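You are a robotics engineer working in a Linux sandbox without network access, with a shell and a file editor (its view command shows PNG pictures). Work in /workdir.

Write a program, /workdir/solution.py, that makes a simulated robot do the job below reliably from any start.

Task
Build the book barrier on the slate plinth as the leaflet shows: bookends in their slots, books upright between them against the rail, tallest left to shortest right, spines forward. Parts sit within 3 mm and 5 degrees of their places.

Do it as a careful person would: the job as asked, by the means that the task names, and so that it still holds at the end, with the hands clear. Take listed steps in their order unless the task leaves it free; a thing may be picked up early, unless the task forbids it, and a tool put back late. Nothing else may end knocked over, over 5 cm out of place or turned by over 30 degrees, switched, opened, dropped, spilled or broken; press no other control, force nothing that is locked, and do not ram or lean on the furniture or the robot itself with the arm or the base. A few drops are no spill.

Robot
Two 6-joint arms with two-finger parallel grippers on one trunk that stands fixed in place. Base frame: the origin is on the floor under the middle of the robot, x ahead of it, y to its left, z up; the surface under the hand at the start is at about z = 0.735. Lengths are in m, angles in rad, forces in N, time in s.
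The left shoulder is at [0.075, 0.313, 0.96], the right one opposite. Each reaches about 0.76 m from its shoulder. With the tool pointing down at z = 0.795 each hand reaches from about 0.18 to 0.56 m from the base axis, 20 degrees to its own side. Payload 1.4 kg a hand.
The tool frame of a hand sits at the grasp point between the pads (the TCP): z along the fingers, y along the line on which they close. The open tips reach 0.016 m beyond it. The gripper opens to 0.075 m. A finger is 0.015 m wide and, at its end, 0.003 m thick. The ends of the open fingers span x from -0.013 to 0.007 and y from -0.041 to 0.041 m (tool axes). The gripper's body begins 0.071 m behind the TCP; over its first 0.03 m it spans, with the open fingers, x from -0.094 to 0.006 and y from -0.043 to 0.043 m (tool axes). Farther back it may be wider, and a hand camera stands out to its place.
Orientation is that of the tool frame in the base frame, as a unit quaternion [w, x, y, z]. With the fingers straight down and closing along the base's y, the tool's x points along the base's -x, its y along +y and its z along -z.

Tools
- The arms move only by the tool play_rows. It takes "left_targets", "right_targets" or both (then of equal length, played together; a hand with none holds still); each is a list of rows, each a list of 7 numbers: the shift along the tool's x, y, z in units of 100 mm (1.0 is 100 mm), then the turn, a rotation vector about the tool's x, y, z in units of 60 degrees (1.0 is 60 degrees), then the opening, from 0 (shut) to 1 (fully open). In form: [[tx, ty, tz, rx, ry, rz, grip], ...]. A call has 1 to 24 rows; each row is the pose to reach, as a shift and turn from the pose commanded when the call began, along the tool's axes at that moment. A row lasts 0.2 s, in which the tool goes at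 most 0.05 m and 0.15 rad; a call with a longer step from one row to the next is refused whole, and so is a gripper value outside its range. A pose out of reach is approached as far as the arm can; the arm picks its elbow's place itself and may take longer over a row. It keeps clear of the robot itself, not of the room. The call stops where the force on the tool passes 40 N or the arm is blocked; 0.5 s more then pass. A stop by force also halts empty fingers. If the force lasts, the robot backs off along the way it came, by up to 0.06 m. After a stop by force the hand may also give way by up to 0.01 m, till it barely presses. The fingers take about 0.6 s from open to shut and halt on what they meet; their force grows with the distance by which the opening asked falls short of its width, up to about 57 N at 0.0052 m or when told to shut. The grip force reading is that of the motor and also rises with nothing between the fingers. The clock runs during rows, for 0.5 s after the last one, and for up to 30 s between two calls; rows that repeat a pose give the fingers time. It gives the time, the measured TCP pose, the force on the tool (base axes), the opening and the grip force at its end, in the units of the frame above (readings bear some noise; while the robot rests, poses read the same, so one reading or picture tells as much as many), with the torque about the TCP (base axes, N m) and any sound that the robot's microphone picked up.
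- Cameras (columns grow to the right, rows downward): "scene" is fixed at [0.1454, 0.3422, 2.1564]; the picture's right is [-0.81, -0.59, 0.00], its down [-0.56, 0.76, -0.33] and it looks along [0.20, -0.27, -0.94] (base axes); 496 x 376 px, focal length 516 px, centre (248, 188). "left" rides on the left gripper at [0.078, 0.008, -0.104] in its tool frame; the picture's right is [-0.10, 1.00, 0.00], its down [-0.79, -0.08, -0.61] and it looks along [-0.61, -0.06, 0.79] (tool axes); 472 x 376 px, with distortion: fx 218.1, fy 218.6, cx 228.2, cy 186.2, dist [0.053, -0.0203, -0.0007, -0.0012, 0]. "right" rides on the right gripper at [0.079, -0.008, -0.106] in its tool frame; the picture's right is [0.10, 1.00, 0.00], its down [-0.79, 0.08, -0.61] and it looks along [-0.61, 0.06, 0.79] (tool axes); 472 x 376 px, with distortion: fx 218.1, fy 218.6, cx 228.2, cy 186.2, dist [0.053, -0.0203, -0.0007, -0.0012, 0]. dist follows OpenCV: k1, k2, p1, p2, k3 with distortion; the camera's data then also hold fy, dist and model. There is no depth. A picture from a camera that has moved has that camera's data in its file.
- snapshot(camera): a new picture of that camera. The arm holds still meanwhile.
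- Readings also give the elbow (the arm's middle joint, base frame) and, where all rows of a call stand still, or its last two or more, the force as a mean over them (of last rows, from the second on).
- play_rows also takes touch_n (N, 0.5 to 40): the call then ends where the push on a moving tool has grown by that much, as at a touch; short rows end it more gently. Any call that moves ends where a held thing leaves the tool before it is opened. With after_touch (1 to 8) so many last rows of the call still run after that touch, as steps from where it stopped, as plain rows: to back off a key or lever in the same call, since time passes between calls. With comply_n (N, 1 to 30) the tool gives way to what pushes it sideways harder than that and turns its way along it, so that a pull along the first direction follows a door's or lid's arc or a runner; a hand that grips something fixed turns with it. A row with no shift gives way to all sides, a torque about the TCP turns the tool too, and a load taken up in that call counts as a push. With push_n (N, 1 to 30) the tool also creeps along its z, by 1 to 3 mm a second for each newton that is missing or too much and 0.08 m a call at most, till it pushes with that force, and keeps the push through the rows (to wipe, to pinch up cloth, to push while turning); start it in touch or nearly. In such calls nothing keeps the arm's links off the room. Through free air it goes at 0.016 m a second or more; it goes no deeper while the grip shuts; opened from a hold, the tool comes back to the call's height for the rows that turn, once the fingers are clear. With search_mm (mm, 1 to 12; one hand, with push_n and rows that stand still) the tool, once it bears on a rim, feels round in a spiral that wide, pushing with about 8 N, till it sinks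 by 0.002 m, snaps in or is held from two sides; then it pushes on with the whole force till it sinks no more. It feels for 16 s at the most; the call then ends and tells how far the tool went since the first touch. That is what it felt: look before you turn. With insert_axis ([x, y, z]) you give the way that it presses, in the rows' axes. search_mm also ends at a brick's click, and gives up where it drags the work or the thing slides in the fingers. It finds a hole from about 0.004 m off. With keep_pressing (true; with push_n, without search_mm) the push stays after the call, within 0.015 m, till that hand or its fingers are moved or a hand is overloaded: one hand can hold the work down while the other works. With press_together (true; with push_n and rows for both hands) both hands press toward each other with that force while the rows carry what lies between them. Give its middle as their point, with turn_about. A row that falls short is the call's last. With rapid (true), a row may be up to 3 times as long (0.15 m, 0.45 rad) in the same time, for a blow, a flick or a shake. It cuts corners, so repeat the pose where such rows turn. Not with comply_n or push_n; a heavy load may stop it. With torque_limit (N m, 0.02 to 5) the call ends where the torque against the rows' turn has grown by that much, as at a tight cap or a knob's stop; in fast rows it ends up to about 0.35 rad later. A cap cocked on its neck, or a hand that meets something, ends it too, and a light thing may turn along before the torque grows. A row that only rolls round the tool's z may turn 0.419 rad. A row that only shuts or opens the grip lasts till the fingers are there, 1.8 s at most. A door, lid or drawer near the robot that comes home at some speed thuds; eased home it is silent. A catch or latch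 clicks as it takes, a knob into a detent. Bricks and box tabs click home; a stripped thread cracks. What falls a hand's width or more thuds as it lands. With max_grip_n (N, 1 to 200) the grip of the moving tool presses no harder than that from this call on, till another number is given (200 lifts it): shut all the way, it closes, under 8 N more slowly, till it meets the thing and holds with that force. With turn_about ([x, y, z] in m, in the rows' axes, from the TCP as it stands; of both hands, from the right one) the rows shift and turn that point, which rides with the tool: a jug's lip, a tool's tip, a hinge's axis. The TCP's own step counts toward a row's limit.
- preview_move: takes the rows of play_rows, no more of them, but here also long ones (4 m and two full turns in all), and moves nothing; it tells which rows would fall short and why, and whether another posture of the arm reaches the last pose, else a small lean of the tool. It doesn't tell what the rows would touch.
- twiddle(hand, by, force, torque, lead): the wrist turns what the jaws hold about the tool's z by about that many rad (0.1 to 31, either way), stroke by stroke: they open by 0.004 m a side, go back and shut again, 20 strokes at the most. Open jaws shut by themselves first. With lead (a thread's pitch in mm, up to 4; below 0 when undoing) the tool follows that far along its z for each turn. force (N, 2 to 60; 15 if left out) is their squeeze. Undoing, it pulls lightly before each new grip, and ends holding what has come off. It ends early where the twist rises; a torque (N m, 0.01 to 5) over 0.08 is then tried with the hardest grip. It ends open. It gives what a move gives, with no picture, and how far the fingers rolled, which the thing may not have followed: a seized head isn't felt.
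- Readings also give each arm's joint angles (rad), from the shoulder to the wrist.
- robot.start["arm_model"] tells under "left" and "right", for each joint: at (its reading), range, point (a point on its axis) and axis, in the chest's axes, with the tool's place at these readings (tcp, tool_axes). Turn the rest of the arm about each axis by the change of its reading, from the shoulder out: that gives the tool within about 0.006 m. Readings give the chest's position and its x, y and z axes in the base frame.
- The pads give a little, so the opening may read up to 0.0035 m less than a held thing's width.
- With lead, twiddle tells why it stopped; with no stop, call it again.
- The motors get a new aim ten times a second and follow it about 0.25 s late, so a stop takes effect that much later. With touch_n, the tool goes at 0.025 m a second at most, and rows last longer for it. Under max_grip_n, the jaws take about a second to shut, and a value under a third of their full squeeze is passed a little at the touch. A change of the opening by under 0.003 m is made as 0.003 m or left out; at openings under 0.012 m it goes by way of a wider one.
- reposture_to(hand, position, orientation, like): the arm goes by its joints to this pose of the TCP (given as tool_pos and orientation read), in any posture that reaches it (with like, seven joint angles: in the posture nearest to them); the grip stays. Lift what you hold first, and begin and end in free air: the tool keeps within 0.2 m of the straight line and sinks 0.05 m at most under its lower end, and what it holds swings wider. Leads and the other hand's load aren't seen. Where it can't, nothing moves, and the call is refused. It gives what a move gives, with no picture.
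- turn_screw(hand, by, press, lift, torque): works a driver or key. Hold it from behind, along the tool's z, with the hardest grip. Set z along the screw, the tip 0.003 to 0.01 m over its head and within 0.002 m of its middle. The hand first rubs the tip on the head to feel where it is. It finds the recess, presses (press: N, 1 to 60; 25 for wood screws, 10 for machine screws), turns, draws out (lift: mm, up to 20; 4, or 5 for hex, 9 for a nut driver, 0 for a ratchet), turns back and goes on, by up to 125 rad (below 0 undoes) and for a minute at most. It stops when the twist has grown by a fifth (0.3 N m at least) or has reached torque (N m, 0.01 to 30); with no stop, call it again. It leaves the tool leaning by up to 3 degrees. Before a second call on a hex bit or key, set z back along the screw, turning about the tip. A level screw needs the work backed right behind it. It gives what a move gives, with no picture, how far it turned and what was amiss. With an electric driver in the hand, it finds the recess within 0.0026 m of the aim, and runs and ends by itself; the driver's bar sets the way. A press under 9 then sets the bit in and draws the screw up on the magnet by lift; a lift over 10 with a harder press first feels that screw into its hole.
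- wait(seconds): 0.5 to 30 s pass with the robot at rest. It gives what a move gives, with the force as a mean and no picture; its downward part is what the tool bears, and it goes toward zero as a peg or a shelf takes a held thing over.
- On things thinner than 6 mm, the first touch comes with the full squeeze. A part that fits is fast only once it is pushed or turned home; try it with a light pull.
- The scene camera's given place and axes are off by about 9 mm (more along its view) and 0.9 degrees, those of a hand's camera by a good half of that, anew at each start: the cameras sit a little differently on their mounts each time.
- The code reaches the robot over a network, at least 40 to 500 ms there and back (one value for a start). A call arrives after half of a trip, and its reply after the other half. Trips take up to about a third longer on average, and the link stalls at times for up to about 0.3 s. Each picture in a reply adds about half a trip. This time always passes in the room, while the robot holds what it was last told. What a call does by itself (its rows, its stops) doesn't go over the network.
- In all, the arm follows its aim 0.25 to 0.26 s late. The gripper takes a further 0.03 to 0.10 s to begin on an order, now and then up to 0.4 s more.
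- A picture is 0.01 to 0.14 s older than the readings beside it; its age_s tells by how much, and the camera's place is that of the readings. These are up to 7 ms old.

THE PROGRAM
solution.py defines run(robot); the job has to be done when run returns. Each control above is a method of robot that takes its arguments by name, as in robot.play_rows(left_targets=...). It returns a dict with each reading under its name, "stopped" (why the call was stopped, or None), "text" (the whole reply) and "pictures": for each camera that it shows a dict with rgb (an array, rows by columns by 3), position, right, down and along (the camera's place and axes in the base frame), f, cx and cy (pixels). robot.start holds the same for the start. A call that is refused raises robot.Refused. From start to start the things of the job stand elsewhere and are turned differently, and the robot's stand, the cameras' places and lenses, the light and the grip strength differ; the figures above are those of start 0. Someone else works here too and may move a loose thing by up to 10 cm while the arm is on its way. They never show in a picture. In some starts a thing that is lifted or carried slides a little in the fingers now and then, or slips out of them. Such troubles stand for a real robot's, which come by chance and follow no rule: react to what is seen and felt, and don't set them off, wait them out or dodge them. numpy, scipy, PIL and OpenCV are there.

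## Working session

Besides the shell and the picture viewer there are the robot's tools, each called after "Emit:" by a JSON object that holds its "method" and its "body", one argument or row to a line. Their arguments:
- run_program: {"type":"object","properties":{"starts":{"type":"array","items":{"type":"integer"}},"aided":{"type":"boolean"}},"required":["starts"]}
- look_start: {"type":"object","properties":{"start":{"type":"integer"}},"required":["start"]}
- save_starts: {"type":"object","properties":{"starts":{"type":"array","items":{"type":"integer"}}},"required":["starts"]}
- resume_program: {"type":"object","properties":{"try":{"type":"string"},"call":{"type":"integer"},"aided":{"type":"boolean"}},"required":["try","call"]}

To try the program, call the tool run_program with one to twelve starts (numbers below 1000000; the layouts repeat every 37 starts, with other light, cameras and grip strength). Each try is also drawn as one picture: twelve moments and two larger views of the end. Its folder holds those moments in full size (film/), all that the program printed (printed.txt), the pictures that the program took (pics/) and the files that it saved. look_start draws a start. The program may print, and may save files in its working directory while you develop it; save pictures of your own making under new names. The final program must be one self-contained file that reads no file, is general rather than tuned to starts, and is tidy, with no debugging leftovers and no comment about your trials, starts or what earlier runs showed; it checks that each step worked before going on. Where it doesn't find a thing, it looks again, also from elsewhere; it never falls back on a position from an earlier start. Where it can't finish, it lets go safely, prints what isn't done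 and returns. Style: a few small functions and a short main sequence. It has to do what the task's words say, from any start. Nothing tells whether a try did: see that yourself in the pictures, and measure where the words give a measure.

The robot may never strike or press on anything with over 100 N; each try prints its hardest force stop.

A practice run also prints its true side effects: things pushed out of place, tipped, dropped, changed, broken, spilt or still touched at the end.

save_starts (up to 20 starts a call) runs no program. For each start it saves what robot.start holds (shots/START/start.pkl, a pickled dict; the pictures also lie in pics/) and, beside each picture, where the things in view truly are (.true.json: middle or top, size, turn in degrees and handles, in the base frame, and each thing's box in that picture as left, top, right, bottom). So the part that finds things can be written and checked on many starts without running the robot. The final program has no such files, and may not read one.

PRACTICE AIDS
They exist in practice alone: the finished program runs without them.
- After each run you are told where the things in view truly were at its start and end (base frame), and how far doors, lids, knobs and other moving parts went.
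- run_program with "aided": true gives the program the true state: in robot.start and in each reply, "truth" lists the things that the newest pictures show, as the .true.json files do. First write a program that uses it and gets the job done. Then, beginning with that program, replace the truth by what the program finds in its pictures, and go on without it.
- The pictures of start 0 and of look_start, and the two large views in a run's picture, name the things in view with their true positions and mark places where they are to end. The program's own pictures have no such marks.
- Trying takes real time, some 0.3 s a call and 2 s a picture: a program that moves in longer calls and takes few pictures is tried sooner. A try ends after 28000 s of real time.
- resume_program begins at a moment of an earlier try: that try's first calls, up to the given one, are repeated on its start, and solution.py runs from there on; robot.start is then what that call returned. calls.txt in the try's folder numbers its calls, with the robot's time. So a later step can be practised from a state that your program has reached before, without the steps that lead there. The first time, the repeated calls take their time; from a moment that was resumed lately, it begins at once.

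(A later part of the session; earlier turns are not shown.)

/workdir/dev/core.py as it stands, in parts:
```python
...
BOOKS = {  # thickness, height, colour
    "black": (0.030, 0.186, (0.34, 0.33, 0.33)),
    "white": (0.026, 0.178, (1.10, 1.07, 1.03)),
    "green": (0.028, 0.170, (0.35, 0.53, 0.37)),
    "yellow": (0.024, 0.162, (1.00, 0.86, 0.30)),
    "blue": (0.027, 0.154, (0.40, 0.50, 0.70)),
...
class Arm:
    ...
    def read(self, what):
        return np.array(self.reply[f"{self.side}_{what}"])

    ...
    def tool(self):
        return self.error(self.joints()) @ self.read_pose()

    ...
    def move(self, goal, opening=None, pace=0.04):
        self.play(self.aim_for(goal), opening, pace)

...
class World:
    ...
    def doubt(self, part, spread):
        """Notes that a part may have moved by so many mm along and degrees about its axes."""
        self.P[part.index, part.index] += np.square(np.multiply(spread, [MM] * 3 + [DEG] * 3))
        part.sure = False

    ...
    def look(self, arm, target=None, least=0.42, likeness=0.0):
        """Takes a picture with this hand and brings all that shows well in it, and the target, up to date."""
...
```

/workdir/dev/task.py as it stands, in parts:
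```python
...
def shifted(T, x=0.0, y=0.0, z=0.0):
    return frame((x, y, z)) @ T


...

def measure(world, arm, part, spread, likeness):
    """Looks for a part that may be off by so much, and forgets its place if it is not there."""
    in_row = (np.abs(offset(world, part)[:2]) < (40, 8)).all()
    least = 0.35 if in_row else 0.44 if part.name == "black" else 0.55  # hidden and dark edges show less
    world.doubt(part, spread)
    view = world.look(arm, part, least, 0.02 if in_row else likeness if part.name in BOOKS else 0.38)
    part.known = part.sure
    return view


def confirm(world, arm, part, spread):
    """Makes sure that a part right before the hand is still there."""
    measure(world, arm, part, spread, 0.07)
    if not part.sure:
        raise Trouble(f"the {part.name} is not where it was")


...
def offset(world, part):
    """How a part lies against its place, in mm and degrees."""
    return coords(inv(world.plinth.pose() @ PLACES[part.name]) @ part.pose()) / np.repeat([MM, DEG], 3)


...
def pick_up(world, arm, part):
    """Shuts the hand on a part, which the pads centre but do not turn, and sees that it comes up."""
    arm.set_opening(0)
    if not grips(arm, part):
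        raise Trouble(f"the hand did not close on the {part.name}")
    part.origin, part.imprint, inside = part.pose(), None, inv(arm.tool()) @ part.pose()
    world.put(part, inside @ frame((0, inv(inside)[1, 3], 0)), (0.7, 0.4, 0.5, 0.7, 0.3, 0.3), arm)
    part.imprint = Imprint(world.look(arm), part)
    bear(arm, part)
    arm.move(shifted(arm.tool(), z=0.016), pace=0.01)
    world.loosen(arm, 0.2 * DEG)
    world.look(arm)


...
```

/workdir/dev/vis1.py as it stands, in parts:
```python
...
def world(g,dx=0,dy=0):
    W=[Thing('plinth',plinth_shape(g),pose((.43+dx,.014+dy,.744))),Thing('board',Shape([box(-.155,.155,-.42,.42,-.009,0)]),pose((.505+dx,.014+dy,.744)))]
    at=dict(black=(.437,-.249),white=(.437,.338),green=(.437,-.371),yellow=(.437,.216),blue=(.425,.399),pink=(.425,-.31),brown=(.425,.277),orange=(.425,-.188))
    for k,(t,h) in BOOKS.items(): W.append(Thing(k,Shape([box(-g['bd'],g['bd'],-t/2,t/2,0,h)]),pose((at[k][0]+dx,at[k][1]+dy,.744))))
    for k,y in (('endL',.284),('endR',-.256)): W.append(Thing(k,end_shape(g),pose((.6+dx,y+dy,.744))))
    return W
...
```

```bash
cd /workdir; sed -n 1,400p dev/core.py
```

```text
"""Builds the book barrier: the left bookend, the books from the tallest to the shortest, the right bookend.

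The hand cameras match models of the parts to their pictures, which also corrects the arms' readings.
Books are stood on the plinth sticking out and then pushed to the rail; bookends go in corner first.
"""
from contextlib import suppress

import cv2
import numpy as np
from scipy.ndimage import gaussian_filter1d
from scipy.optimize import minimize
from scipy.spatial import ConvexHull
from scipy.spatial.transform import Rotation

MM, DEG = 0.001, np.pi / 180
UP, ROUND = (0, 0, 1), ((0, 1), (1, 3), (3, 2), (2, 0))
inv, norm = np.linalg.inv, np.linalg.norm

# The kit. Sizes are in m, colours are shares of the table's white.
BOARD_Z = 0.744
PLINTH_TOP, RAIL_X, SLOT_X, SLOT_Y, SLOT_DEPTH = 0.024, 0.056, -0.0048, 0.1194, 0.013
BOOK_DEPTH, END_THICKNESS, END_HEIGHT = 0.112, 0.018, 0.165
SLOPE = (-0.045, 0, 0.03), (0.009, 0, END_HEIGHT)  # a bookend's sloping front
COVER, SPINE, SUNK = 0.002, 0.004, 0.003
BOOKS = {  # thickness, height, colour
    "black": (0.030, 0.186, (0.34, 0.33, 0.33)),
    "white": (0.026, 0.178, (1.10, 1.07, 1.03)),
    "green": (0.028, 0.170, (0.35, 0.53, 0.37)),
    "yellow": (0.024, 0.162, (1.00, 0.86, 0.30)),
    "blue": (0.027, 0.154, (0.40, 0.50, 0.70)),
    "pink": (0.024, 0.146, (0.98, 0.67, 0.74)),
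    "brown": (0.026, 0.138, (0.68, 0.48, 0.36)),
    "orange": (0.025, 0.130, (1.05, 0.51, 0.31)),
}
PAGES, GRANITE = (0.97, 0.90, 0.78), (0.78, 0.71, 0.57)
SLATE, WOOD = (0.36, 0.36, 0.375), (0.48, 0.34, 0.19)

# The outline of the open left gripper as its camera sees it: both ends of each line, in mm, tool axes.
FINGER_LINES = MM * np.array([
    (6, 41, 11.3, 6, 45.4, -13), (6, 47.5, -17.4, 6, 60.5, -48.4), (2, 62.7, -68.3, -35, 63, -68.1),
    (-10.2, 37.6, 10.2, -22.9, 37.9, -3.3), (-28.4, 38.3, -9.6, -46, 39.5, -29.1),
    (6, -41, 11.3, 6, -45.4, -13), (6, -47.6, -17.5, 6, -61.6, -50.9), (2, -62.5, -61.2, -35, -62.2, -61.3),
    (-10.2, -37.6, 10.2, -22.9, -37.9, -3.3), (-28.4, -38.3, -9.6, -50.2, -39.8, -33.8),
    (6, 5.5, -62.9, 6, 26.5, -62.9), (-1.3, -18, -69.6, -1.3, 1.4, -69.6)]).reshape(-1, 2, 3)
FINGER = MM * np.array([(x, y, z) for z, far, thick in ((16, -7, 3), (-52, -67, 25), (-68, -78, 25))
                        for x in (6, far) for y in (0, thick)])
OPEN = 0.075
STIFFNESS = np.array([80, 80, 80, 80, 10, 10, 10])  # of the joints, in N m per rad
PLAY = 0.25 * DEG  # how much of a joint's error changes with the posture


class Trouble(Exception):
    """A step did not work."""


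# ---------------------------------------------------------------- geometry

def frame(shift=(0, 0, 0), turn=(0, 0, 0)):
    T = np.eye(4)
    T[:3, :3], T[:3, 3] = cv2.Rodrigues(np.array(turn, float))[0], shift
    return T


def coords(T):
    """The shift and the rotation vector of a frame."""
    return np.r_[T[:3, 3], Rotation.from_matrix(T[:3, :3]).as_rotvec()]


def gap(T, other):
    """How far two poses lie apart, a degree counting as a millimetre."""
    return norm(coords(inv(T) @ other) * np.repeat([1, MM / DEG], 3))


def hand(position, pitch, yaw=0):
    """A tool pose: fingers down and closing along y, then pitched forward and turned left by so many degrees."""
    return frame(position, (0, 0, yaw * DEG)) @ frame(turn=(0, np.pi - pitch * DEG, 0))


def carry(T, points):
    return points @ T[:3, :3].T + T[:3, 3]


def twists(T):
    """The twists (v, w) of shifts along and turns about the axes of a frame, one to a column."""
    return np.block([[T[:3, :3], np.cross(T[:3, 3], T[:3, :3].T).T], [np.zeros((3, 3)), T[:3, :3]]])


def box(xs, ys, zs):
    return np.array([(x, y, z) for x in xs for y in ys for z in zs], float)


def edge(a, b, faces=(UP, UP), facing=(1, 2)):
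    """Points along an edge, each with its direction, the normals of the two faces that meet there,
    and the least and the most of these that may face the camera for the edge to show."""
    a, b = np.array(a), np.array(b)
    points = np.linspace(a, b, max(2, int(norm(b - a) / (2 * MM))) + 2)[1:-1]
    return np.c_[points, np.tile(np.r_[(b - a) / norm(b - a), *faces, facing], (len(points), 1))]


def hull_edges(corners):
    hull = ConvexHull(corners)
    normals = hull.equations[:, :3]
    return [edge(*corners[np.intersect1d(hull.simplices[i], hull.simplices[j])], normals[[i, j]])
            for i, near in enumerate(hull.neighbors) for j in near if j > i and normals[i] @ normals[j] < 0.999]


def book_edges(thickness, height):
    """A hardback's edges; on its top, the borders between the cover and the sunken pages show best."""
    x, y, low, back = BOOK_DEPTH / 2, thickness / 2, height - SUNK, (-1, 0, 0)
    inner, spine = y - COVER, SPINE - x
    edges = [edge((-x, -y, 0), (-x, y, 0), (back, back)), edge((-x, -y, height), (-x, y, height), (back, UP), (1, 1)),
             edge((spine, -inner, height), (spine, inner, height), (back, UP), (2, 2)),
             edge((x - SUNK, -inner, low), (x - SUNK, inner, low))]
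    mark = box([-x], (-0.32 * y, 0.32 * y), (0.024 * height, 0.057 * height))  # the publisher's, on the spine
    edges += [edge(mark[i], mark[j], (back, back)) for i, j in ROUND]
    for k in (1, -1):
        out = (0, k, 0)
        edges += [edge((end * x, k * y, 0), (end * x, k * y, height), (out, (end, 0, 0))) for end in (1, -1)]
        edges += [edge((-x, k * y, 0), (x, k * y, 0), (out, out)),
                  edge((-x, k * y, height), (x, k * y, height), (out, UP), (1, 1)),
                  edge((spine, k * inner, height), (x, k * inner, height), (out, UP), (2, 2)),
                  edge((spine, -k * inner, low), (x - SUNK, -k * inner, low), (out, UP), (2, 2))]
    return edges


class Part:
    """A rigid thing made of coloured convex solids, with the edges and surface spots that it is known by."""

    def __init__(self, name, solids, edges, size=None):
        self.name, self.size = name, size
        self.T, self.state = np.eye(4), np.zeros(6)  # its pose, and the filter's correction to it
        self.holder, self.imprint, self.origin = None, None, None
        self.known, self.sure, self.fixed = False, False, size is None
        self.shown, self.fit, self.match = 0, 0.0, 0.0  # edge points in the last picture, and how well it agreed
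        self.edges, self.edge_ids = np.vstack(edges), np.repeat(range(len(edges)), [len(e) for e in edges])
        self.hulls, spots, rng = [], [], np.random.default_rng(0)
        for corners, colour in solids:
            hull = ConvexHull(corners)
            self.hulls.append(np.unique(hull.equations.round(7), axis=0))
            for (a, b, c), normal in zip(corners[hull.simplices], hull.equations[:, :3]):
                paint = PAGES if name in BOOKS and max(normal[0], normal[2]) > 0.5 else colour
                area = norm(np.cross(b - a, c - a)) * (0.35 if paint is PAGES else 1)
                if abs(normal[1]) > 0.5:  # sides lie in shade and are often hidden
                    paint, area = np.multiply(paint, 0.6), area * (0.03 if name in BOOKS else 0.5)
                spots += [np.r_[w @ [a, b, c], normal * area, paint] for w in rng.dirichlet((1, 1, 1), 16)]
        self.spots = rng.permutation([spot for spot in spots if spot[3] < 1e-9 and spot[5] > -1e-9])

    def pose(self):
        return (self.holder.tool() if self.holder else np.eye(4)) @ self.T @ frame(*np.split(self.state, 2))

    def hides(self, eye, points):
        back = inv(self.pose())
        eye = carry(back, eye)
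        rays = carry(back, points) - eye
        reach, hidden = 1 - 3 * MM / norm(rays, axis=1), np.zeros(len(points), bool)
        for planes in self.hulls:
            rate = rays @ planes[:, :3].T + 1e-12
            meet = -(planes[:, :3] @ eye + planes[:, 3] + 0.2 * MM) / rate
            hidden |= np.where(rate < 0, meet, 0).max(1).clip(0) < np.minimum(np.where(rate > 0, meet, 9).min(1), reach)
        return hidden


def make_kit():
    slab = box((-0.066, 0.066), (-0.146, 0.146), (0, PLINTH_TOP))
    rail = box((RAIL_X - MM, 0.066), (-0.1452, 0.1452), (PLINTH_TOP - 0.0005, 0.0517))
    edges = [e for e in hull_edges(slab) + hull_edges(rail) if e[0, 2] > PLINTH_TOP - 0.0001]
    for k in (1, -1):
        rim = box((-0.0455, 0.0455), (-0.0095, 0.0095), [0]) + (SLOT_X, k * SLOT_Y, PLINTH_TOP)
        edges += [edge(rim[i], rim[j]) for i, j in ROUND]
    kit = [Part("plinth", [(slab, SLATE), (rail, WOOD)], edges)]
    for name, (thickness, height, colour) in BOOKS.items():
        size = (BOOK_DEPTH, thickness, height)
        kit.append(Part(name, [(box((-0.5, 0.5), (-0.5, 0.5), (0, 1)) * size, colour)], book_edges(*size[1:]), size))
    outline = ((-0.045, 0, 0), (0.045, 0, 0), (0.045, 0, END_HEIGHT), *SLOPE)
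    wedge = np.array([(x, y * END_THICKNESS, z) for x, _, z in outline for y in (-0.5, 0.5)])
    for name in ("left bookend", "right bookend"):
        kit.append(Part(name, [(wedge, GRANITE)], hull_edges(wedge), (0.09, END_THICKNESS, END_HEIGHT)))
    return {part.name: part for part in kit}


# ---------------------------------------------------------------- the arms

class Arm:
    """One arm. Poses given to it are true ones; it allows for the errors of its joint readings."""

    def __init__(self, robot, side):
        self.robot, self.side, self.sign, self.reply = robot, side, 1 if side == "left" else -1, robot.start
        model, chest = robot.start["arm_model"][side], np.array(robot.start["chest position"])
        self.at, self.axes, self.points = np.array(model["at"]), np.array(model["axis"]), model["point"] + chest
        self.ranges = np.array(model["range"])
        self.home = frame(model["tcp"] + chest, Rotation.from_matrix(np.transpose(model["tool_axes"])).as_rotvec())
        self.mount = inv(self.read_pose()) @ camera_frame(robot.start["pictures"][side])
        self.state = np.zeros(26)  # joint offsets, joint play, the shoulder's shift and turn, the camera's
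        self.opening, self.white, self.seen_at = OPEN, None, self.joints()
        self.aim, self.loads = self.read_pose(), []  # the commanded pose; forces and the tool's points where they act
        self.outline = Part("fingers", [], [edge(a, b, facing=(0, 2)) for a, b in FINGER_LINES * (1, self.sign, 1)])
        self.outline.holder = self

    def read(self, what):
        return np.array(self.reply[f"{self.side}_{what}"])

    def joints(self):
        return self.read("joint angles")

    def read_pose(self):
        return frame(self.read("tool_pos"), Rotation.from_quat(np.roll(self.read("orientation"), -1)).as_rotvec())

    def chain(self, joints):
        """The tool frame at these joint angles, and the twists of the joints."""
        T, columns = np.eye(4), []
        for axis, point, angle in zip(self.axes, self.points, joints - self.at):
            columns.append(np.r_[np.cross(carry(T, point), T[:3, :3] @ axis), T[:3, :3] @ axis])
            T = T @ frame(point) @ frame(turn=axis * angle) @ frame(-point)
        return T @ self.home, np.transpose(columns)

    def true_chain(self, joints):
        T, J = self.chain(joints + self.state[:7] + self.state[7:14])
        return frame(self.state[14:17], self.state[17:20]) @ T, J

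    def error(self, joints):
        """What takes the tool from where it is read to where it is, at these joint readings."""
        return self.true_chain(joints)[0] @ inv(self.chain(joints)[0])

    def tool(self):
        return self.error(self.joints()) @ self.read_pose()

    def solve(self, goal):
        """The joint readings at which the tool truly has this pose, and whether the arm gets there with ease."""
        joints = self.joints()
        for _ in range(30):
            T, J = self.true_chain(joints)
            J = np.vstack([J[:3] + np.cross(J[3:].T, T[:3, 3]).T, 0.3 * J[3:]])
            miss = np.r_[goal[:3, 3] - T[:3, 3], 0.3 * coords(goal @ inv(T))[3:]]
            joints = joints + np.linalg.solve(J.T @ J + 1e-4 * np.eye(7), J.T @ miss).clip(-0.3, 0.3)
            if norm(miss) < MM:
                break
        room = np.minimum(joints - self.ranges[:, 0], self.ranges[:, 1] - joints)[self.axes.any(1)]
        return joints, norm(miss) < MM and room.min() > 0.1 and joints[3] > 0.4

    def aim_for(self, goal):
        """The pose to command for the tool to come to this true pose, with the soft joints giving way to its loads."""
        joints = self.solve(goal)[0]
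        T, J = self.chain(joints)
        torques = sum(J.T @ np.r_[force, np.cross(carry(T, point), force)] for force, point in self.loads)
        return self.chain(joints - torques / STIFFNESS)[0] @ inv(T) @ inv(self.error(joints)) @ goal

    def play(self, aim, opening=None, pace=0.04):
        """Commands a straight move, at most so far in each row, and gently with a load."""
        self.opening = self.opening if opening is None else opening
        way, pace = coords(inv(self.aim) @ aim), min(pace, 0.014) if self.loads else pace
        count = int(np.clip(np.ceil(max(norm(way[:3]) / pace, norm(way[3:]) / 0.13)), 1, 23))
        rows = [[*(10 * step[:3]).tolist(), *(step[3:] / (60 * DEG)).tolist(), min(1.0, float(self.opening / OPEN))]
                for step in np.linspace(0 * way, way, count + 1)[1:]]
        self.reply = self.robot.play_rows(**{f"{self.side}_targets": rows + rows[-1:]})
        if self.reply["stopped"]:
            self.aim = self.read_pose()
            raise Trouble(self.reply["stopped"])
        self.aim = self.aim_for(self.tool()) if "out of reach" in self.reply["text"] else aim
        if gap(self.aim, aim) > 15 * MM:
            raise Trouble(f"the {self.side} arm cannot reach")

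    def move(self, goal, opening=None, pace=0.04):
        self.play(self.aim_for(goal), opening, pace)

    def close_in(self, goal, within):
        """Shifts the command by most of what the tool lacks, as long as friction in the joints leaves it off."""
        for most in (0.045, 0.035, 0.03, 0.015):
            if gap(self.tool(), goal) > most:
                raise Trouble(f"the {self.side} arm is held back")
            if gap(self.tool(), goal) > within:
                self.play(self.aim @ frame(*np.split(0.8 * coords(inv(self.tool()) @ goal), 2)))

    def go(self, goal, within=4 * MM, opening=None, pace=0.04):
        self.move(goal, opening, pace)
        self.close_in(goal, within)

    def set_opening(self, opening):
        self.play(self.aim, opening)

    def solids(self):
        """The hand's solids in the tool frame."""
        half = self.read("grip_width") / 2
        fingers = [(FINGER + (0, half, 0)) * (1, sign, 1) for sign in (1, -1)]
        return fingers + [box((-0.094, 0.006), (-0.044, 0.044), (-0.1, -0.062))]


# ---------------------------------------------------------------- seeing

def camera_frame(picture):
    axes = np.transpose([picture["right"], picture["down"], picture["along"]])
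    return frame(picture["position"], Rotation.from_matrix(axes).as_rotvec())


def colour_match(seen, paint):
    """From 0 to 1: whether these are the paint's colours, in more or less light and gloss."""
    hue, own = np.diff(seen), np.diff(paint)
    strength = ((hue * own).sum(-1) / ((own * own).sum(-1) + 1e-9)).clip(0.65, 1.35)
    off_hue = norm(hue - strength[..., None] * own, axis=-1) / (0.022 + 0.08 * norm(own, axis=-1))
    off_light = np.log((seen.mean(-1) + 0.1) / (paint.mean(-1) + 0.1)) / 0.33
    return np.exp(-0.5 * (off_hue ** 2 + off_light ** 2))


class View:
    """A picture of a hand camera."""

    def __init__(self, arm, picture, arms):
        self.arm, self.placed, rgb = arm, False, picture["rgb"].astype(np.float32)
        self.focal = np.array([picture["f"], picture.get("fy", picture["f"])])
        self.centre, self.dist = np.array([picture["cx"], picture["cy"]]) - 0.5, picture.get("dist", [0] * 5)
        if arm.white is None:
            pixels = rgb.reshape(-1, 3)
            arm.white = np.median(pixels[pixels.sum(1) > np.percentile(pixels.sum(1), 75)], axis=0)
        self.image = cv2.GaussianBlur(rgb / arm.white.astype(np.float32), (0, 0), 0.6)
        self.colours = cv2.medianBlur(self.image, 3)
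        grey = np.log(self.image.mean(2) + 0.1)
        self.detail = grey - gaussian_filter1d(grey, 4, axis=0)
        self.cover(arms)

    def cover(self, arms):
        """Marks the pixels that the hands leave free."""
        self.update()
        self.free = np.ones(self.image.shape[:2], np.uint8)
        for other in arms:
            for corners in other.solids():
                points = carry(other.tool(), corners)
                if (carry(inv(self.T), points)[:, 2] > 0.01).all():
                    cv2.fillConvexPoly(self.free, cv2.convexHull(self.project(points).astype(np.int32)), 0)
        self.free = cv2.erode(self.free, np.ones((9, 9), np.uint8))

    def update(self):
        self.T = self.arm.tool() @ self.arm.mount @ frame(self.arm.state[20:23], self.arm.state[23:])

    def project(self, points):
        local = (points - self.T[:3, 3]) @ self.T[:3, :3]
        x, y = np.moveaxis(local[..., :2] / np.maximum(local[..., 2:], 1e-3), -1, 0).clip(-9, 9)
        k1, k2, p1, p2, k3 = self.dist
        r = np.minimum(x * x + y * y, 2.2)
        gain = 1 + r * (k1 + r * (k2 + r * k3))
        bent = [x * gain + 2 * p1 * x * y + p2 * (r + 2 * x * x), y * gain + p1 * (r + 2 * y * y) + 2 * p2 * x * y]
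        return np.stack(bent, -1) * self.focal + self.centre

    def shows(self, pixels, masked=True):
        """Which of these pixels lie in the picture and are not covered by a hand."""
        height, width = self.free.shape
        u, v = np.moveaxis(pixels.round().astype(int), -1, 0)
        inside = (u > 3) & (u < width - 4) & (v > 3) & (v < height - 4)
        return inside & ((self.free[v * inside, u * inside] > 0) | (not masked))

    def visible(self, points, others):
        hidden = [other.hides(self.T[:3, 3], points) for other in others]
        return ~np.any(hidden, axis=0) if hidden else np.ones(len(points), bool)

    def likeness(self, spots, poses, others=()):
        """For each pose of these spots: how well their colours match where they show, and what share shows."""
        points = spots[:, :3] @ poses[:, :3, :3].transpose(0, 2, 1) + poses[:, None, :3, 3]
        sight = self.T[:3, 3] - points
        area = (spots[:, 3:6] @ poses[:, :3, :3].transpose(0, 2, 1) * sight).sum(2).clip(0) / norm(sight, axis=2)
        pixels = self.project(points)
        shown = self.shows(pixels) & (area > 0)
        shown[shown] = self.visible(points[shown], others)
        u, v = np.moveaxis((pixels * shown[..., None]).round().astype(int), -1, 0)
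        match = colour_match(self.colours[v, u], spots[:, 6:])
        seen = (area * shown).sum(1) + 1e-12
        return (match * area * shown).sum(1) / seen, seen / (area.sum(1) + 1e-9)

    def pattern(self, points):
        """The picture's fine detail at these points, scaled to length 1 along the last axis."""
        detail = cv2.remap(self.detail, self.project(points).astype(np.float32), None, cv2.INTER_LINEAR)
        return detail / (norm(detail, axis=-1, keepdims=True) + 1e-9)

    def edges(self, part, others):
        """The part's visible edge points: pixels, normals, and how a twist moves them along their normals."""
        T = part.pose()
        sight = carry(inv(T), self.T[:3, 3]) - part.edges[:, :3]
        faces = (np.einsum("nd,nkd->nk", sight, part.edges[:, 6:12].reshape(-1, 2, 3)) > 0).sum(1)
        facing = (faces >= part.edges[:, 12]) & (faces <= part.edges[:, 13])
        points, along = carry(T, part.edges[:, :3]), part.edges[:, 3:6] @ T[:3, :3].T
        pixels = self.project(points)
        run = np.cumsum(norm(np.diff(pixels, axis=0, prepend=pixels[:1]), axis=1)) // 5
        shown = self.shows(pixels, bool(part.hulls)) & (norm(sight, axis=1) > (0.085 if part.hulls else 0))
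        keep = np.flatnonzero(facing & shown & (np.diff(run, prepend=-1) > 0))
        keep = keep[self.visible(points[keep], [o for o in others if o is not part or len(o.hulls) > 1])]
        points, pixels = points[keep], pixels[keep]
        slopes = np.stack([self.project(points + 1e-5 * axis) - pixels for axis in np.eye(3)], 1) / 1e-5
        tangents = np.einsum("nk,nkd->nd", along[keep], slopes)
        normals = tangents[:, ::-1] * (-1, 1) / (norm(tangents, axis=1)[:, None] + 1e-9)
        pull = np.einsum("nkd,nd->nk", slopes, normals)
        return pixels, normals, np.c_[pull, np.cross(points, pull)], part.edge_ids[keep]

    def contrast(self, pixels, normals, reach):
        """The strength of edges across each normal, at half-pixel steps from -reach to reach."""
        steps = np.arange(-reach - 1, reach + 1.1, 0.5)[:, None]
        tangents, profile = normals[:, ::-1] * (1, -1), 0
        for side in (-3, -1.5, 0, 1.5, 3):
            at = ((pixels + side * tangents)[:, None] + steps * normals[:, None]).astype(np.float32)
            profile += cv2.remap(self.image, at, None, cv2.INTER_LINEAR, borderMode=cv2.BORDER_REPLICATE) / 5
        return norm(profile[:, 4:] - profile[:, :-4], axis=2)

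    def nearest_edges(self, pixels, normals, reach):
        """How far along each normal the picture's edge lies, and how well it shows."""
```

```bash
cd /workdir; sed -n 400,700p dev/core.py; cat dev/build.sh
```

```text
        """How far along each normal the picture's edge lies, and how well it shows."""
        strength = self.contrast(pixels, normals, reach + 0.5)
        before, here, after = strength[:, :-2], strength[:, 1:-1], strength[:, 2:]
        steps = np.arange(-reach, reach + 0.1, 0.5)
        merit = (here > before) * (here >= after) * np.sqrt(here) * np.exp(-0.8 * (steps / reach) ** 2)
        best = np.arange(len(pixels)), merit.argmax(1)
        finer = 0.25 * (before - after)[best] / np.minimum((before - 2 * here + after)[best], -1e-6)
        return steps[best[1]] + finer.clip(-0.25, 0.25), ((here[best] - 0.03) / 0.06).clip(0, 1) * (merit[best] > 0)


class Imprint:
    """The pattern on the front of a part as the hand that has just gripped it sees it; it tells how the part slides."""

    def __init__(self, view, part):
        foot, top = ((-BOOK_DEPTH / 2, 0, 0), (-BOOK_DEPTH / 2, 0, part.size[2])) if part.name in BOOKS else SLOPE
        front = np.linspace(foot, top, 160)[6:-12, None] + np.linspace(-0.3, 0.3, 7)[:, None] * (0, part.size[1], 0)
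        self.points = front[view.shows(view.project(carry(part.pose(), front)))]
        self.pattern = view.pattern(carry(part.pose(), self.points)[None])[0]
        self.grip = inv(part.pose()) @ view.arm.tool()

    def find(self, view, part):
        """How well the pattern is found again, and the part's new pose in the hand if it has slid."""
        inside = inv(view.arm.tool()) @ part.pose()
        pivot = frame(turn=coords(inside)[3:])

        def poses(slides):
            return np.array([pivot @ frame((x * MM, 0, z * MM), (0, turn * DEG, 0)) @ pivot.T @ inside
                             for x, z, turn in slides])

        def merit(slides):
            T = view.arm.tool() @ poses(slides)
            found = view.pattern(self.points @ T[:, :3, :3].transpose(0, 2, 1) + T[:, None, :3, 3]) @ self.pattern
            return found - np.square(slides) @ (2e-3, 1e-4, 2e-4) / (1 + np.square(slides)[:, 1] / 150)

        def refine(slide):
            simplex = slide + np.vstack([np.zeros(3), 0.5 * np.eye(3)])
            return minimize(lambda s: -merit([s])[0], slide, method="Nelder-Mead",
                            options={"initial_simplex": simplex, "xatol": 0.03})

        best = refine(np.zeros(3))
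        if best.fun > -0.75:
            grid = box(np.arange(-40, 9, 4), np.arange(-85, 4, 1), np.arange(-10, 46, 2))
            merits = np.concatenate([merit(some) for some in np.array_split(grid, 60)])
            best = min([best, *map(refine, grid[np.argsort(-merits)[:4]])], key=lambda result: result.fun)
        return -best.fun, poses([best.x])[0] if -best.fun > merit([np.zeros(3)])[0] + 0.06 else None


def search(views, part, others):
    """Standing poses around the plinth at which the part's colours stand out in the pictures, the best first."""
    def match(poses, spots=part.spots, in_front=()):
        matches, shares = np.transpose([view.likeness(spots, poses, in_front) for view in views], (1, 0, 2))
        return (matches * shares).sum(0) / (shares.sum(0) + 0.2 * len(views) ** 0.5)

    def standing_out(poses, *args):
        beside = [match(poses @ frame((0, k * max(0.04, np.ptp(part.edges[:, 1])), 0)), *args) for k in (1, -1)]
        return match(poses, *args) - 0.8 * np.minimum(*beside)

    step, rng, found = 0.01 if part.size else 0.02, np.random.default_rng(0), []
    grid = box(np.arange(0.33, 0.76, step), np.arange(-0.6, 0.6, step), [BOARD_Z])
    for other in others:
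        local = carry(inv(other.pose()), grid)[:, :2]
        free = (np.abs(local) > np.ptp(other.edges[:, :2], axis=0) / 2 + (0.04, 0.008)).any(1)
        if other.name == "plinth":
            on_top = (np.abs(local) < (0.06, 0.14)).all(1)
            grid[on_top, 2] += PLINTH_TOP
            own_side = (local[:, 0] < 0.25) & ((local[:, 1] > 0) == (part.name == "left bookend"))
            free = (free | on_top) & (local[:, 0] < 0.18 if part.name in BOOKS else own_side)
        grid = grid[free]
    poses = np.tile(np.eye(4), (len(grid), 1, 1))
    poses[:, :3, 3] = grid
    merits = standing_out(poses, part.spots[:48])
    for _ in range(3):
        best = np.r_[grid[merits.argmax()], 0, 0, 0]
        merits[(np.abs(grid - best[:3]) < (6.1 * step, 2.1 * step, 1)).all(1)] = -1
        for size in (1, 0.6, 0.3):
            tries = best + rng.normal(size=(60, 6)) * size * (2 * step, 0.6 * step, 0, 0, 0, 10 * DEG)
            rated = match(np.array([frame(t[:3], t[3:]) for t in tries])) - 0.4 * tries[:, 5] ** 2
            best = tries[np.argsort(-rated)[:4]].mean(0)
        pose = frame(best[:3], best[3:])
        found.append((standing_out(pose[None], part.spots, others)[0], pose))
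    return sorted(found, key=lambda result: -result[0])


class World:
    """Where the parts and the arms truly are: one Kalman filter, fed with the edges in the hands' pictures."""

    def __init__(self, robot):
        self.robot, self.parts = robot, make_kit()
        self.plinth = self.parts["plinth"]
        self.arms = {side: Arm(robot, side) for side in ("left", "right")}
        things = [*self.arms.values(), *self.parts.values()]
        self.x, first = np.zeros(sum(len(thing.state) for thing in things)), 0
        self.P = np.zeros((len(self.x), len(self.x)))
        for thing in things:
            last = first + len(thing.state)
            thing.index, thing.state, first = np.arange(first, last), self.x[first:last], last
        for arm in self.arms.values():
            spread = np.r_[DEG * np.repeat([1, 2.3], [4, 3]), [PLAY] * 7, MM * np.array([7, 7, 4]),
                           DEG * np.array([0.3, 0.6, 0.5]), [5 * MM] * 3, [0.5 * DEG] * 3]
            self.P[arm.index, arm.index] = spread ** 2

    def known(self):
        return [part for part in self.parts.values() if part.known]

    def missing(self):
        return [name for name, part in self.parts.items() if not part.known]

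    def put(self, part, T, spread, holder=None):
        """Starts the estimate of a part afresh, measured from the plinth or from the hand that holds it."""
        shared = self.P[self.plinth.index]
        self.P = self.P - shared.T @ inv(shared[:, self.plinth.index] + 1e-12 * np.eye(6)) @ shared
        part.T, part.holder, part.known, part.state[:] = T, holder, True, 0
        self.P[part.index], self.P[:, part.index] = 0, 0
        self.doubt(part, spread)

    def doubt(self, part, spread):
        """Notes that a part may have moved by so many mm along and degrees about its axes."""
        self.P[part.index, part.index] += np.square(np.multiply(spread, [MM] * 3 + [DEG] * 3))
        part.sure = False

    def loosen(self, arm, extra=0.0):
        """Forgets the joints' play as far as the arm has moved since it was last seen."""
        moved, play = np.abs(arm.joints() - arm.seen_at), arm.index[7:14]
        kept = np.exp(-2 * moved.max() - np.minimum(30 * moved, 0.1))
        arm.seen_at = arm.joints()
        self.x[play] *= kept
        self.P[play] *= kept[:, None]
        self.P[:, play] *= kept
        self.P[play, play] += (1 - kept ** 2) * PLAY ** 2 + extra ** 2

    def lever(self, part, view):
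        """How each state twists the part against the camera."""
        A = np.zeros((6, len(self.x)))
        for arm, sign in ((view.arm, -1), (part.holder, 1)):
            if arm:
                J = arm.true_chain(arm.joints())[1]
                A[:, arm.index[:20]] += sign * np.c_[J, J, np.eye(6)]
        A[:, view.arm.index[20:]] -= twists(view.T)
        if part.known:
            A[:, part.index] += twists(part.pose())
        return A

    def outlines(self, view, parts):
        """The visible edge points of these parts: pixels, normals, how the states move them, weights,
        how far off they may be, and owners."""
        view.update()
        others, found = self.known(), []
        for owner, part in enumerate(parts):
            pixels, normals, pull, ids = view.edges(part, others)
            weight = 1 / (1 + np.bincount(ids)[ids] / 12)
            blur = np.hypot(1, 0.5 * MM * norm(pull[:, :3], axis=1) * bool(part.hulls))
            found.append((pixels, normals, pull @ self.lever(part, view), weight, blur, np.full(len(ids), owner)))
        return [np.concatenate(column) for column in zip(*found)]

    def align(self, view, parts):
        """Finds the likeliest overlay of these parts on the picture by a random search within the doubt."""
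        pixels, normals, J, weight, _, _ = self.outlines(view, parts)
        if len(pixels) < 8:
            return 0
        sizes, ways = np.linalg.eigh(self.P)
        root, rng = ways * np.sqrt(sizes.clip(0)), np.random.default_rng(0)
        _, gains, ways = np.linalg.svd(J @ root / np.sqrt(len(J)), full_matrices=False)
        if gains[0] < 0.6:
            return 0
        basis = root @ ways[:np.clip((gains > 0.3).sum(), 2, 8)].T
        moves, reach = J @ basis, int(min(3.5 * norm(gains) + 3, 40))
        strength = ((view.contrast(pixels, normals, reach) - 0.025) / 0.1).clip(0, 1) ** 0.7
        strength = (strength - 0.7 * gaussian_filter1d(strength, 10)) * weight[:, None]
        results = []
        for _ in range(4):
            mean, spread = np.zeros(basis.shape[1]), 1.5 * np.eye(basis.shape[1])
            for _ in range(8):
                blur = np.clip(0.5 * np.sqrt(np.mean(np.sum(moves @ spread * moves, 1))), 1.2, 4)
                tries = rng.multivariate_normal(mean, spread, 500)
                at = (2 * (tries @ moves.T + reach)).round().astype(int).clip(0, 4 * reach)
                merit = gaussian_filter1d(strength, blur)[np.arange(len(J)), at].sum(1) - 0.15 * (tries ** 2).sum(1)
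                best = tries[np.argsort(-merit)[:25]]
                mean, spread = best.mean(0), 1.3 * np.cov(best.T)
            results.append((merit.max(), mean))
        self.x += basis @ max(results, key=lambda result: result[0])[1]
        return gains[0]

    def settle(self, view, parts, lead=0.0):
        """Overlays these parts on the picture and rates each. Returns the fit of all, and the states and
        covariance that it implies; the filter itself stays as it was."""
        prior, P, good = self.x.copy(), self.P, np.zeros(1)
        self.x += lead
        if self.align(view, parts) > 4:
            self.align(view, parts)
        for reach in (3, 2, 1.5):
            pixels, normals, J, weight, blur, owners = self.outlines(view, parts)
            if len(pixels) < 8:
                P, good, owners = self.P, np.zeros(1), np.full(1, -1)
                break
            misses, trust = view.nearest_edges(pixels, normals, reach)
            left, drift = misses, self.x - prior
            for _ in range(3):
                weights = weight * trust / (1 + (left / (0.35 * reach * blur)) ** 2) ** 2 / (0.4 * blur) ** 2
                P = np.linalg.solve(np.eye(len(P)) + self.P @ (J.T * weights) @ J, self.P)
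                step = P @ (J.T @ (weights * (misses + J @ drift))) - drift
                left = misses - J @ step
            self.x += step
            good = trust * np.exp(-(left / (0.8 * blur)) ** 2)
        view.update()
        for owner, part in enumerate(parts):
            part.shown = (owners == owner).sum()
            part.fit = good[owners == owner].sum() / max(part.shown, 1)
            if part.known:
                others = [other for other in self.known() if other is not part]
                part.match = view.likeness(part.spots, part.pose()[None], others)[0][0]
        x, self.x[:] = self.x.copy(), prior
        return good.mean(), x, (P + P.T) / 2

    def fuse(self, view, parts, lead=0.0, least=0.42, likeness=0.0):
        """Takes in what the picture says of these parts, if their edges and colours fit it."""
        fit, x, P = self.settle(view, parts, lead)
        if fits := fit >= least and parts[0].match >= likeness:
            self.x[:], self.P = x, P
        view.update()
        return fits

    def reorient(self, view, part):
        """Takes in a picture in which a known part shows far from where the arm's readings put it."""
        A = inv(twists(part.pose())) @ self.lever(part, view)
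        gain = self.P @ A.T @ inv(A @ self.P @ A.T + np.diag(np.repeat([8 * MM, 3 * DEG], 3) ** 2))
        return any(self.fuse(view, [part], gain @ coords(inv(part.pose()) @ pose), 0.55)
                   for _, pose in search([view], part, []))

    def find(self, views, part):
        """Searches the pictures for a part whose place is not known."""
        merit, pose = search(views, part, self.known())[0]
        if merit > 0.15:
            self.put(part, pose, (10, 4, 0, 0, 0, 5) if part.size else (15, 15, 0, 0, 0, 4))
        return part.known

    def snapshot(self, arm):
        for each in self.arms.values():
            self.loosen(each)
        view = View(arm, self.robot.snapshot(camera=arm.side)["pictures"][arm.side], self.arms.values())
        if arm.read("grip_width") > OPEN - 0.3 * MM:
            self.fuse(view, [arm.outline], least=0.6)
            view.cover(self.arms.values())
        return view

    def follow(self, view, part):
        """Takes in how a held part has slid in the fingers, and makes sure that the grip is still good."""
        found, inside = part.imprint.find(view, part)
        if found >= 0.42 and inside is not None:
            self.put(part, inside, (0.7, 0.3, 0.5, 0.3, 0.5, 0.3), part.holder)
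        grip = inv(part.pose()) @ view.arm.tool()
        if found < 0.42 or gap(grip, part.imprint.grip) > 0.032 or grip[2, 3] > part.size[2] - MM:
            raise Trouble(f"the {part.name} has slipped in the fingers")

    def look(self, arm, target=None, least=0.42, likeness=0.0):
        """Takes a picture with this hand and brings all that shows well in it, and the target, up to date."""
        view = self.snapshot(arm)
        for part in self.known():
            if part.holder is arm:
                if part.imprint:
                    self.follow(view, part)
                self.fuse(view, [part])
            elif not part.fixed:
                self.P[part.index, part.index] += np.square((0.1 * MM, 0.1 * MM, 0, 0, 0, 0.1 * DEG))
        landmarks = [part for part in self.known() if part.sure]
        view.placed = bool(landmarks) and self.fuse(view, landmarks)
        for part in landmarks:
            if view.placed and not part.fixed and part.shown >= 50 and part.fit + part.match < 0.45:
                part.known = part.sure = False
        for part in sorted(self.known(), key=lambda part: part is not target):
            if part is target:
                part.sure = part.sure or self.fuse(view, [part], 0.0, least, likeness)
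            elif view.placed and not (part.sure or part.holder) and len(view.edges(part, self.known())[0]) >= 70:
                part.sure = self.fuse(view, [part], least=0.55, likeness=0.3)
        return view


#!/bin/bash
# build.sh final | debug
cd /workdir
cat dev/core.py dev/task.py > dev/final.py
if [ "$1" = final ]; then cp dev/final.py solution.py; else
{ cat dev/final.py; echo; cat dev/dbg.py; [ "$1" = fault ] && echo "WRAP=Faulty" || echo "WRAP=Logged"; cat <<'EOT'
_run=run
def run(robot):
    hooks(); _run(WRAP(robot))
EOT
} > solution.py; fi
python -m py_compile solution.py && wc -l solution.py
```

```bash
cd /workdir; cp dev/task.py dev/task_038.py; cp dev/core.py dev/core_038.py
python - <<'EOF'
import re
s=open('dev/task.py').read()
old=s[s.index('def measure('):s.index('def confirm(')]
new='''def measure(world, arm, part, spread, likeness):
    """Looks for a part that may be off by so much, and forgets its place if it is not there."""
    in_row = (np.abs(offset(world, part)[:2]) < (40, 8)).all()
    world.doubt(part, spread)
    if part.name not in BOOKS:
        world.doubt(part, in_row * np.array([0, 0, 7, 2, 4, 0]))  # it may have sunk into its slot
        view = world.look(arm, part, 0.55, 0.38)
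    elif in_row:  # its neighbour hides and shades it
        view = world.look(arm, part, 0.35, 0.02)
    else:
        view = world.look(arm, part, 0.44 if part.name == "black" else 0.55, likeness)
    part.known = part.sure
    return view


'''
s=s.replace(old,new)
s=s.replace('''    arm.move(shifted(arm.tool(), z=0.016), pace=0.01)
    world.loosen''','''    arm.move(shifted(arm.tool(), 0, -0.004 * (part.name in BOOKS), 0.016), pace=0.01)  # the row grows to the right
    world.loosen''')
open('dev/task.py','w').write(s)
EOF
diff dev/task_038.py dev/task.py; dev/build.sh debug; cat dev/a22.py; cat dev/sum.py; ls runs | tail -5
```

```text
90d89
<     least = 0.35 if in_row else 0.44 if part.name == "black" else 0.55  # hidden and dark edges show less
92c91,97
<     view = world.look(arm, part, least, 0.02 if in_row else likeness if part.name in BOOKS else 0.38)
---
>     if part.name not in BOOKS:
>         world.doubt(part, in_row * np.array([0, 0, 7, 2, 4, 0]))  # it may have sunk into its slot
>         view = world.look(arm, part, 0.55, 0.38)
>     elif in_row:  # its neighbour hides and shades it
>         view = world.look(arm, part, 0.35, 0.02)
>     else:
>         view = world.look(arm, part, 0.44 if part.name == "black" else 0.55, likeness)
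210c215
<     arm.move(shifted(arm.tool(), z=0.016), pace=0.01)
---
>     arm.move(shifted(arm.tool(), 0, -0.004 * (part.name in BOOKS), 0.016), pace=0.01)  # the row grows to the right
1351 solution.py
for f in ('core','dbg','task'): exec(open(f'/workdir/dev/{f}.py').read())
import sys,collections
order=list(PLACES); S=collections.defaultdict(float); N=collections.Counter(); big=[]
for pat in sys.argv[1:]:
  for d in sorted(glob.glob(f'/workdir/runs/{pat}_start*')):
    phase={}; cur=''; part=None; k=0; redo=0; side={}
    for l in open(d+'/notes.txt'):
        m=re.match(r'>> (\w+) ?(.*)',l)
        if m:
            if m[1]=='install': part=m[2].strip(); redo=0
            if m[1]=='line_up': redo=1
            cur=m[1]+('2' if redo and m[1] in('set_down','grip_book','pick_up','let_go') else ''); k=0; continue
        m=re.match(r'#(\d+) ([lr]) at',l)
        if m: k+=1; phase[int(m[1])]=(cur,k,part,m[2])
    n=0; last={}
    for name,kw,r in load(d)[1:]:
        if name=='note': continue
        n+=1; T=truth_poses(r)
        if n in phase: ph=phase[n]
        elif n>1 and 'ph' in dir(): pass
        for b,t in T.items():
            y=t['centre'][1]
            if b in BOOKS and b in last and ph[2] in order and order.index(b)<order.index(ph[2]) and abs(y-last[b])<0.006:
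                c,k,p,s=ph
                key=(c,('hop1.%d'%k if k<=3 else 'later.%d'%((k-1)%3+1)) if c.startswith('set_down') else k if c in('push','pick_up2') else '',s)
                S[key]+=(y-last[b])*1000
            last[b]=y
    for v in phase.values():
        c,k,p,s=v; N[(c,('hop1.%d'%k if k<=3 else 'later.%d'%((k-1)%3+1)) if c.startswith('set_down') else k if c in('push','pick_up2') else '',s)]+=1
for k in sorted(S,key=lambda k:-abs(S[k]))[:22]: print(k,round(S[k]),'mm over',N[k],'calls')
print('total',round(sum(S.values())))
"""summary of the notes of a batch"""
import re,sys,glob,numpy as np
for d in sorted(glob.glob(f'/workdir/runs/{sys.argv[1]}_start*'),key=lambda p:int(p.split('start')[1])):
    L=open(d+'/notes.txt').read().splitlines()
    done=[(l.split('[')[0][8:].strip(),np.array(l.split('[')[1].split(']')[0].split(),float)) for l in L if l.startswith('== done')]
    rev=[np.array(l.split('[')[1].split(']')[0].split(),float) for l in L if l.startswith('== review')]
    big=[l for l in L if 'SLID' in l and np.abs(np.array(l.split('[')[1].split(']')[0].split(),float)).max()>3]
    n=lambda k:sum(l.startswith('>> '+k) for l in L)
    print(d.split('/')[-1],'survey',n('survey'),'inspect',n('inspect'),'bring',n('bring'),'slides',len(big),'min imprint',min([float(l.split()[1]) for l in L if l.strip().startswith('imprint')]+[1]),
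      'max done',np.abs([o for _,o in done]).max(0) if done else '', 'max review',np.abs(rev).max(0) if rev else '',[l for l in L if 'wall' in l][-1].split(']')[1] if done else '')
    for i,l in enumerate(L):
        if l.startswith('PRINT') and 'barrier stands' not in l: print('    ',i,l[:150])
038_start27
038_start9
038_start97
038_start98
038_start99
```

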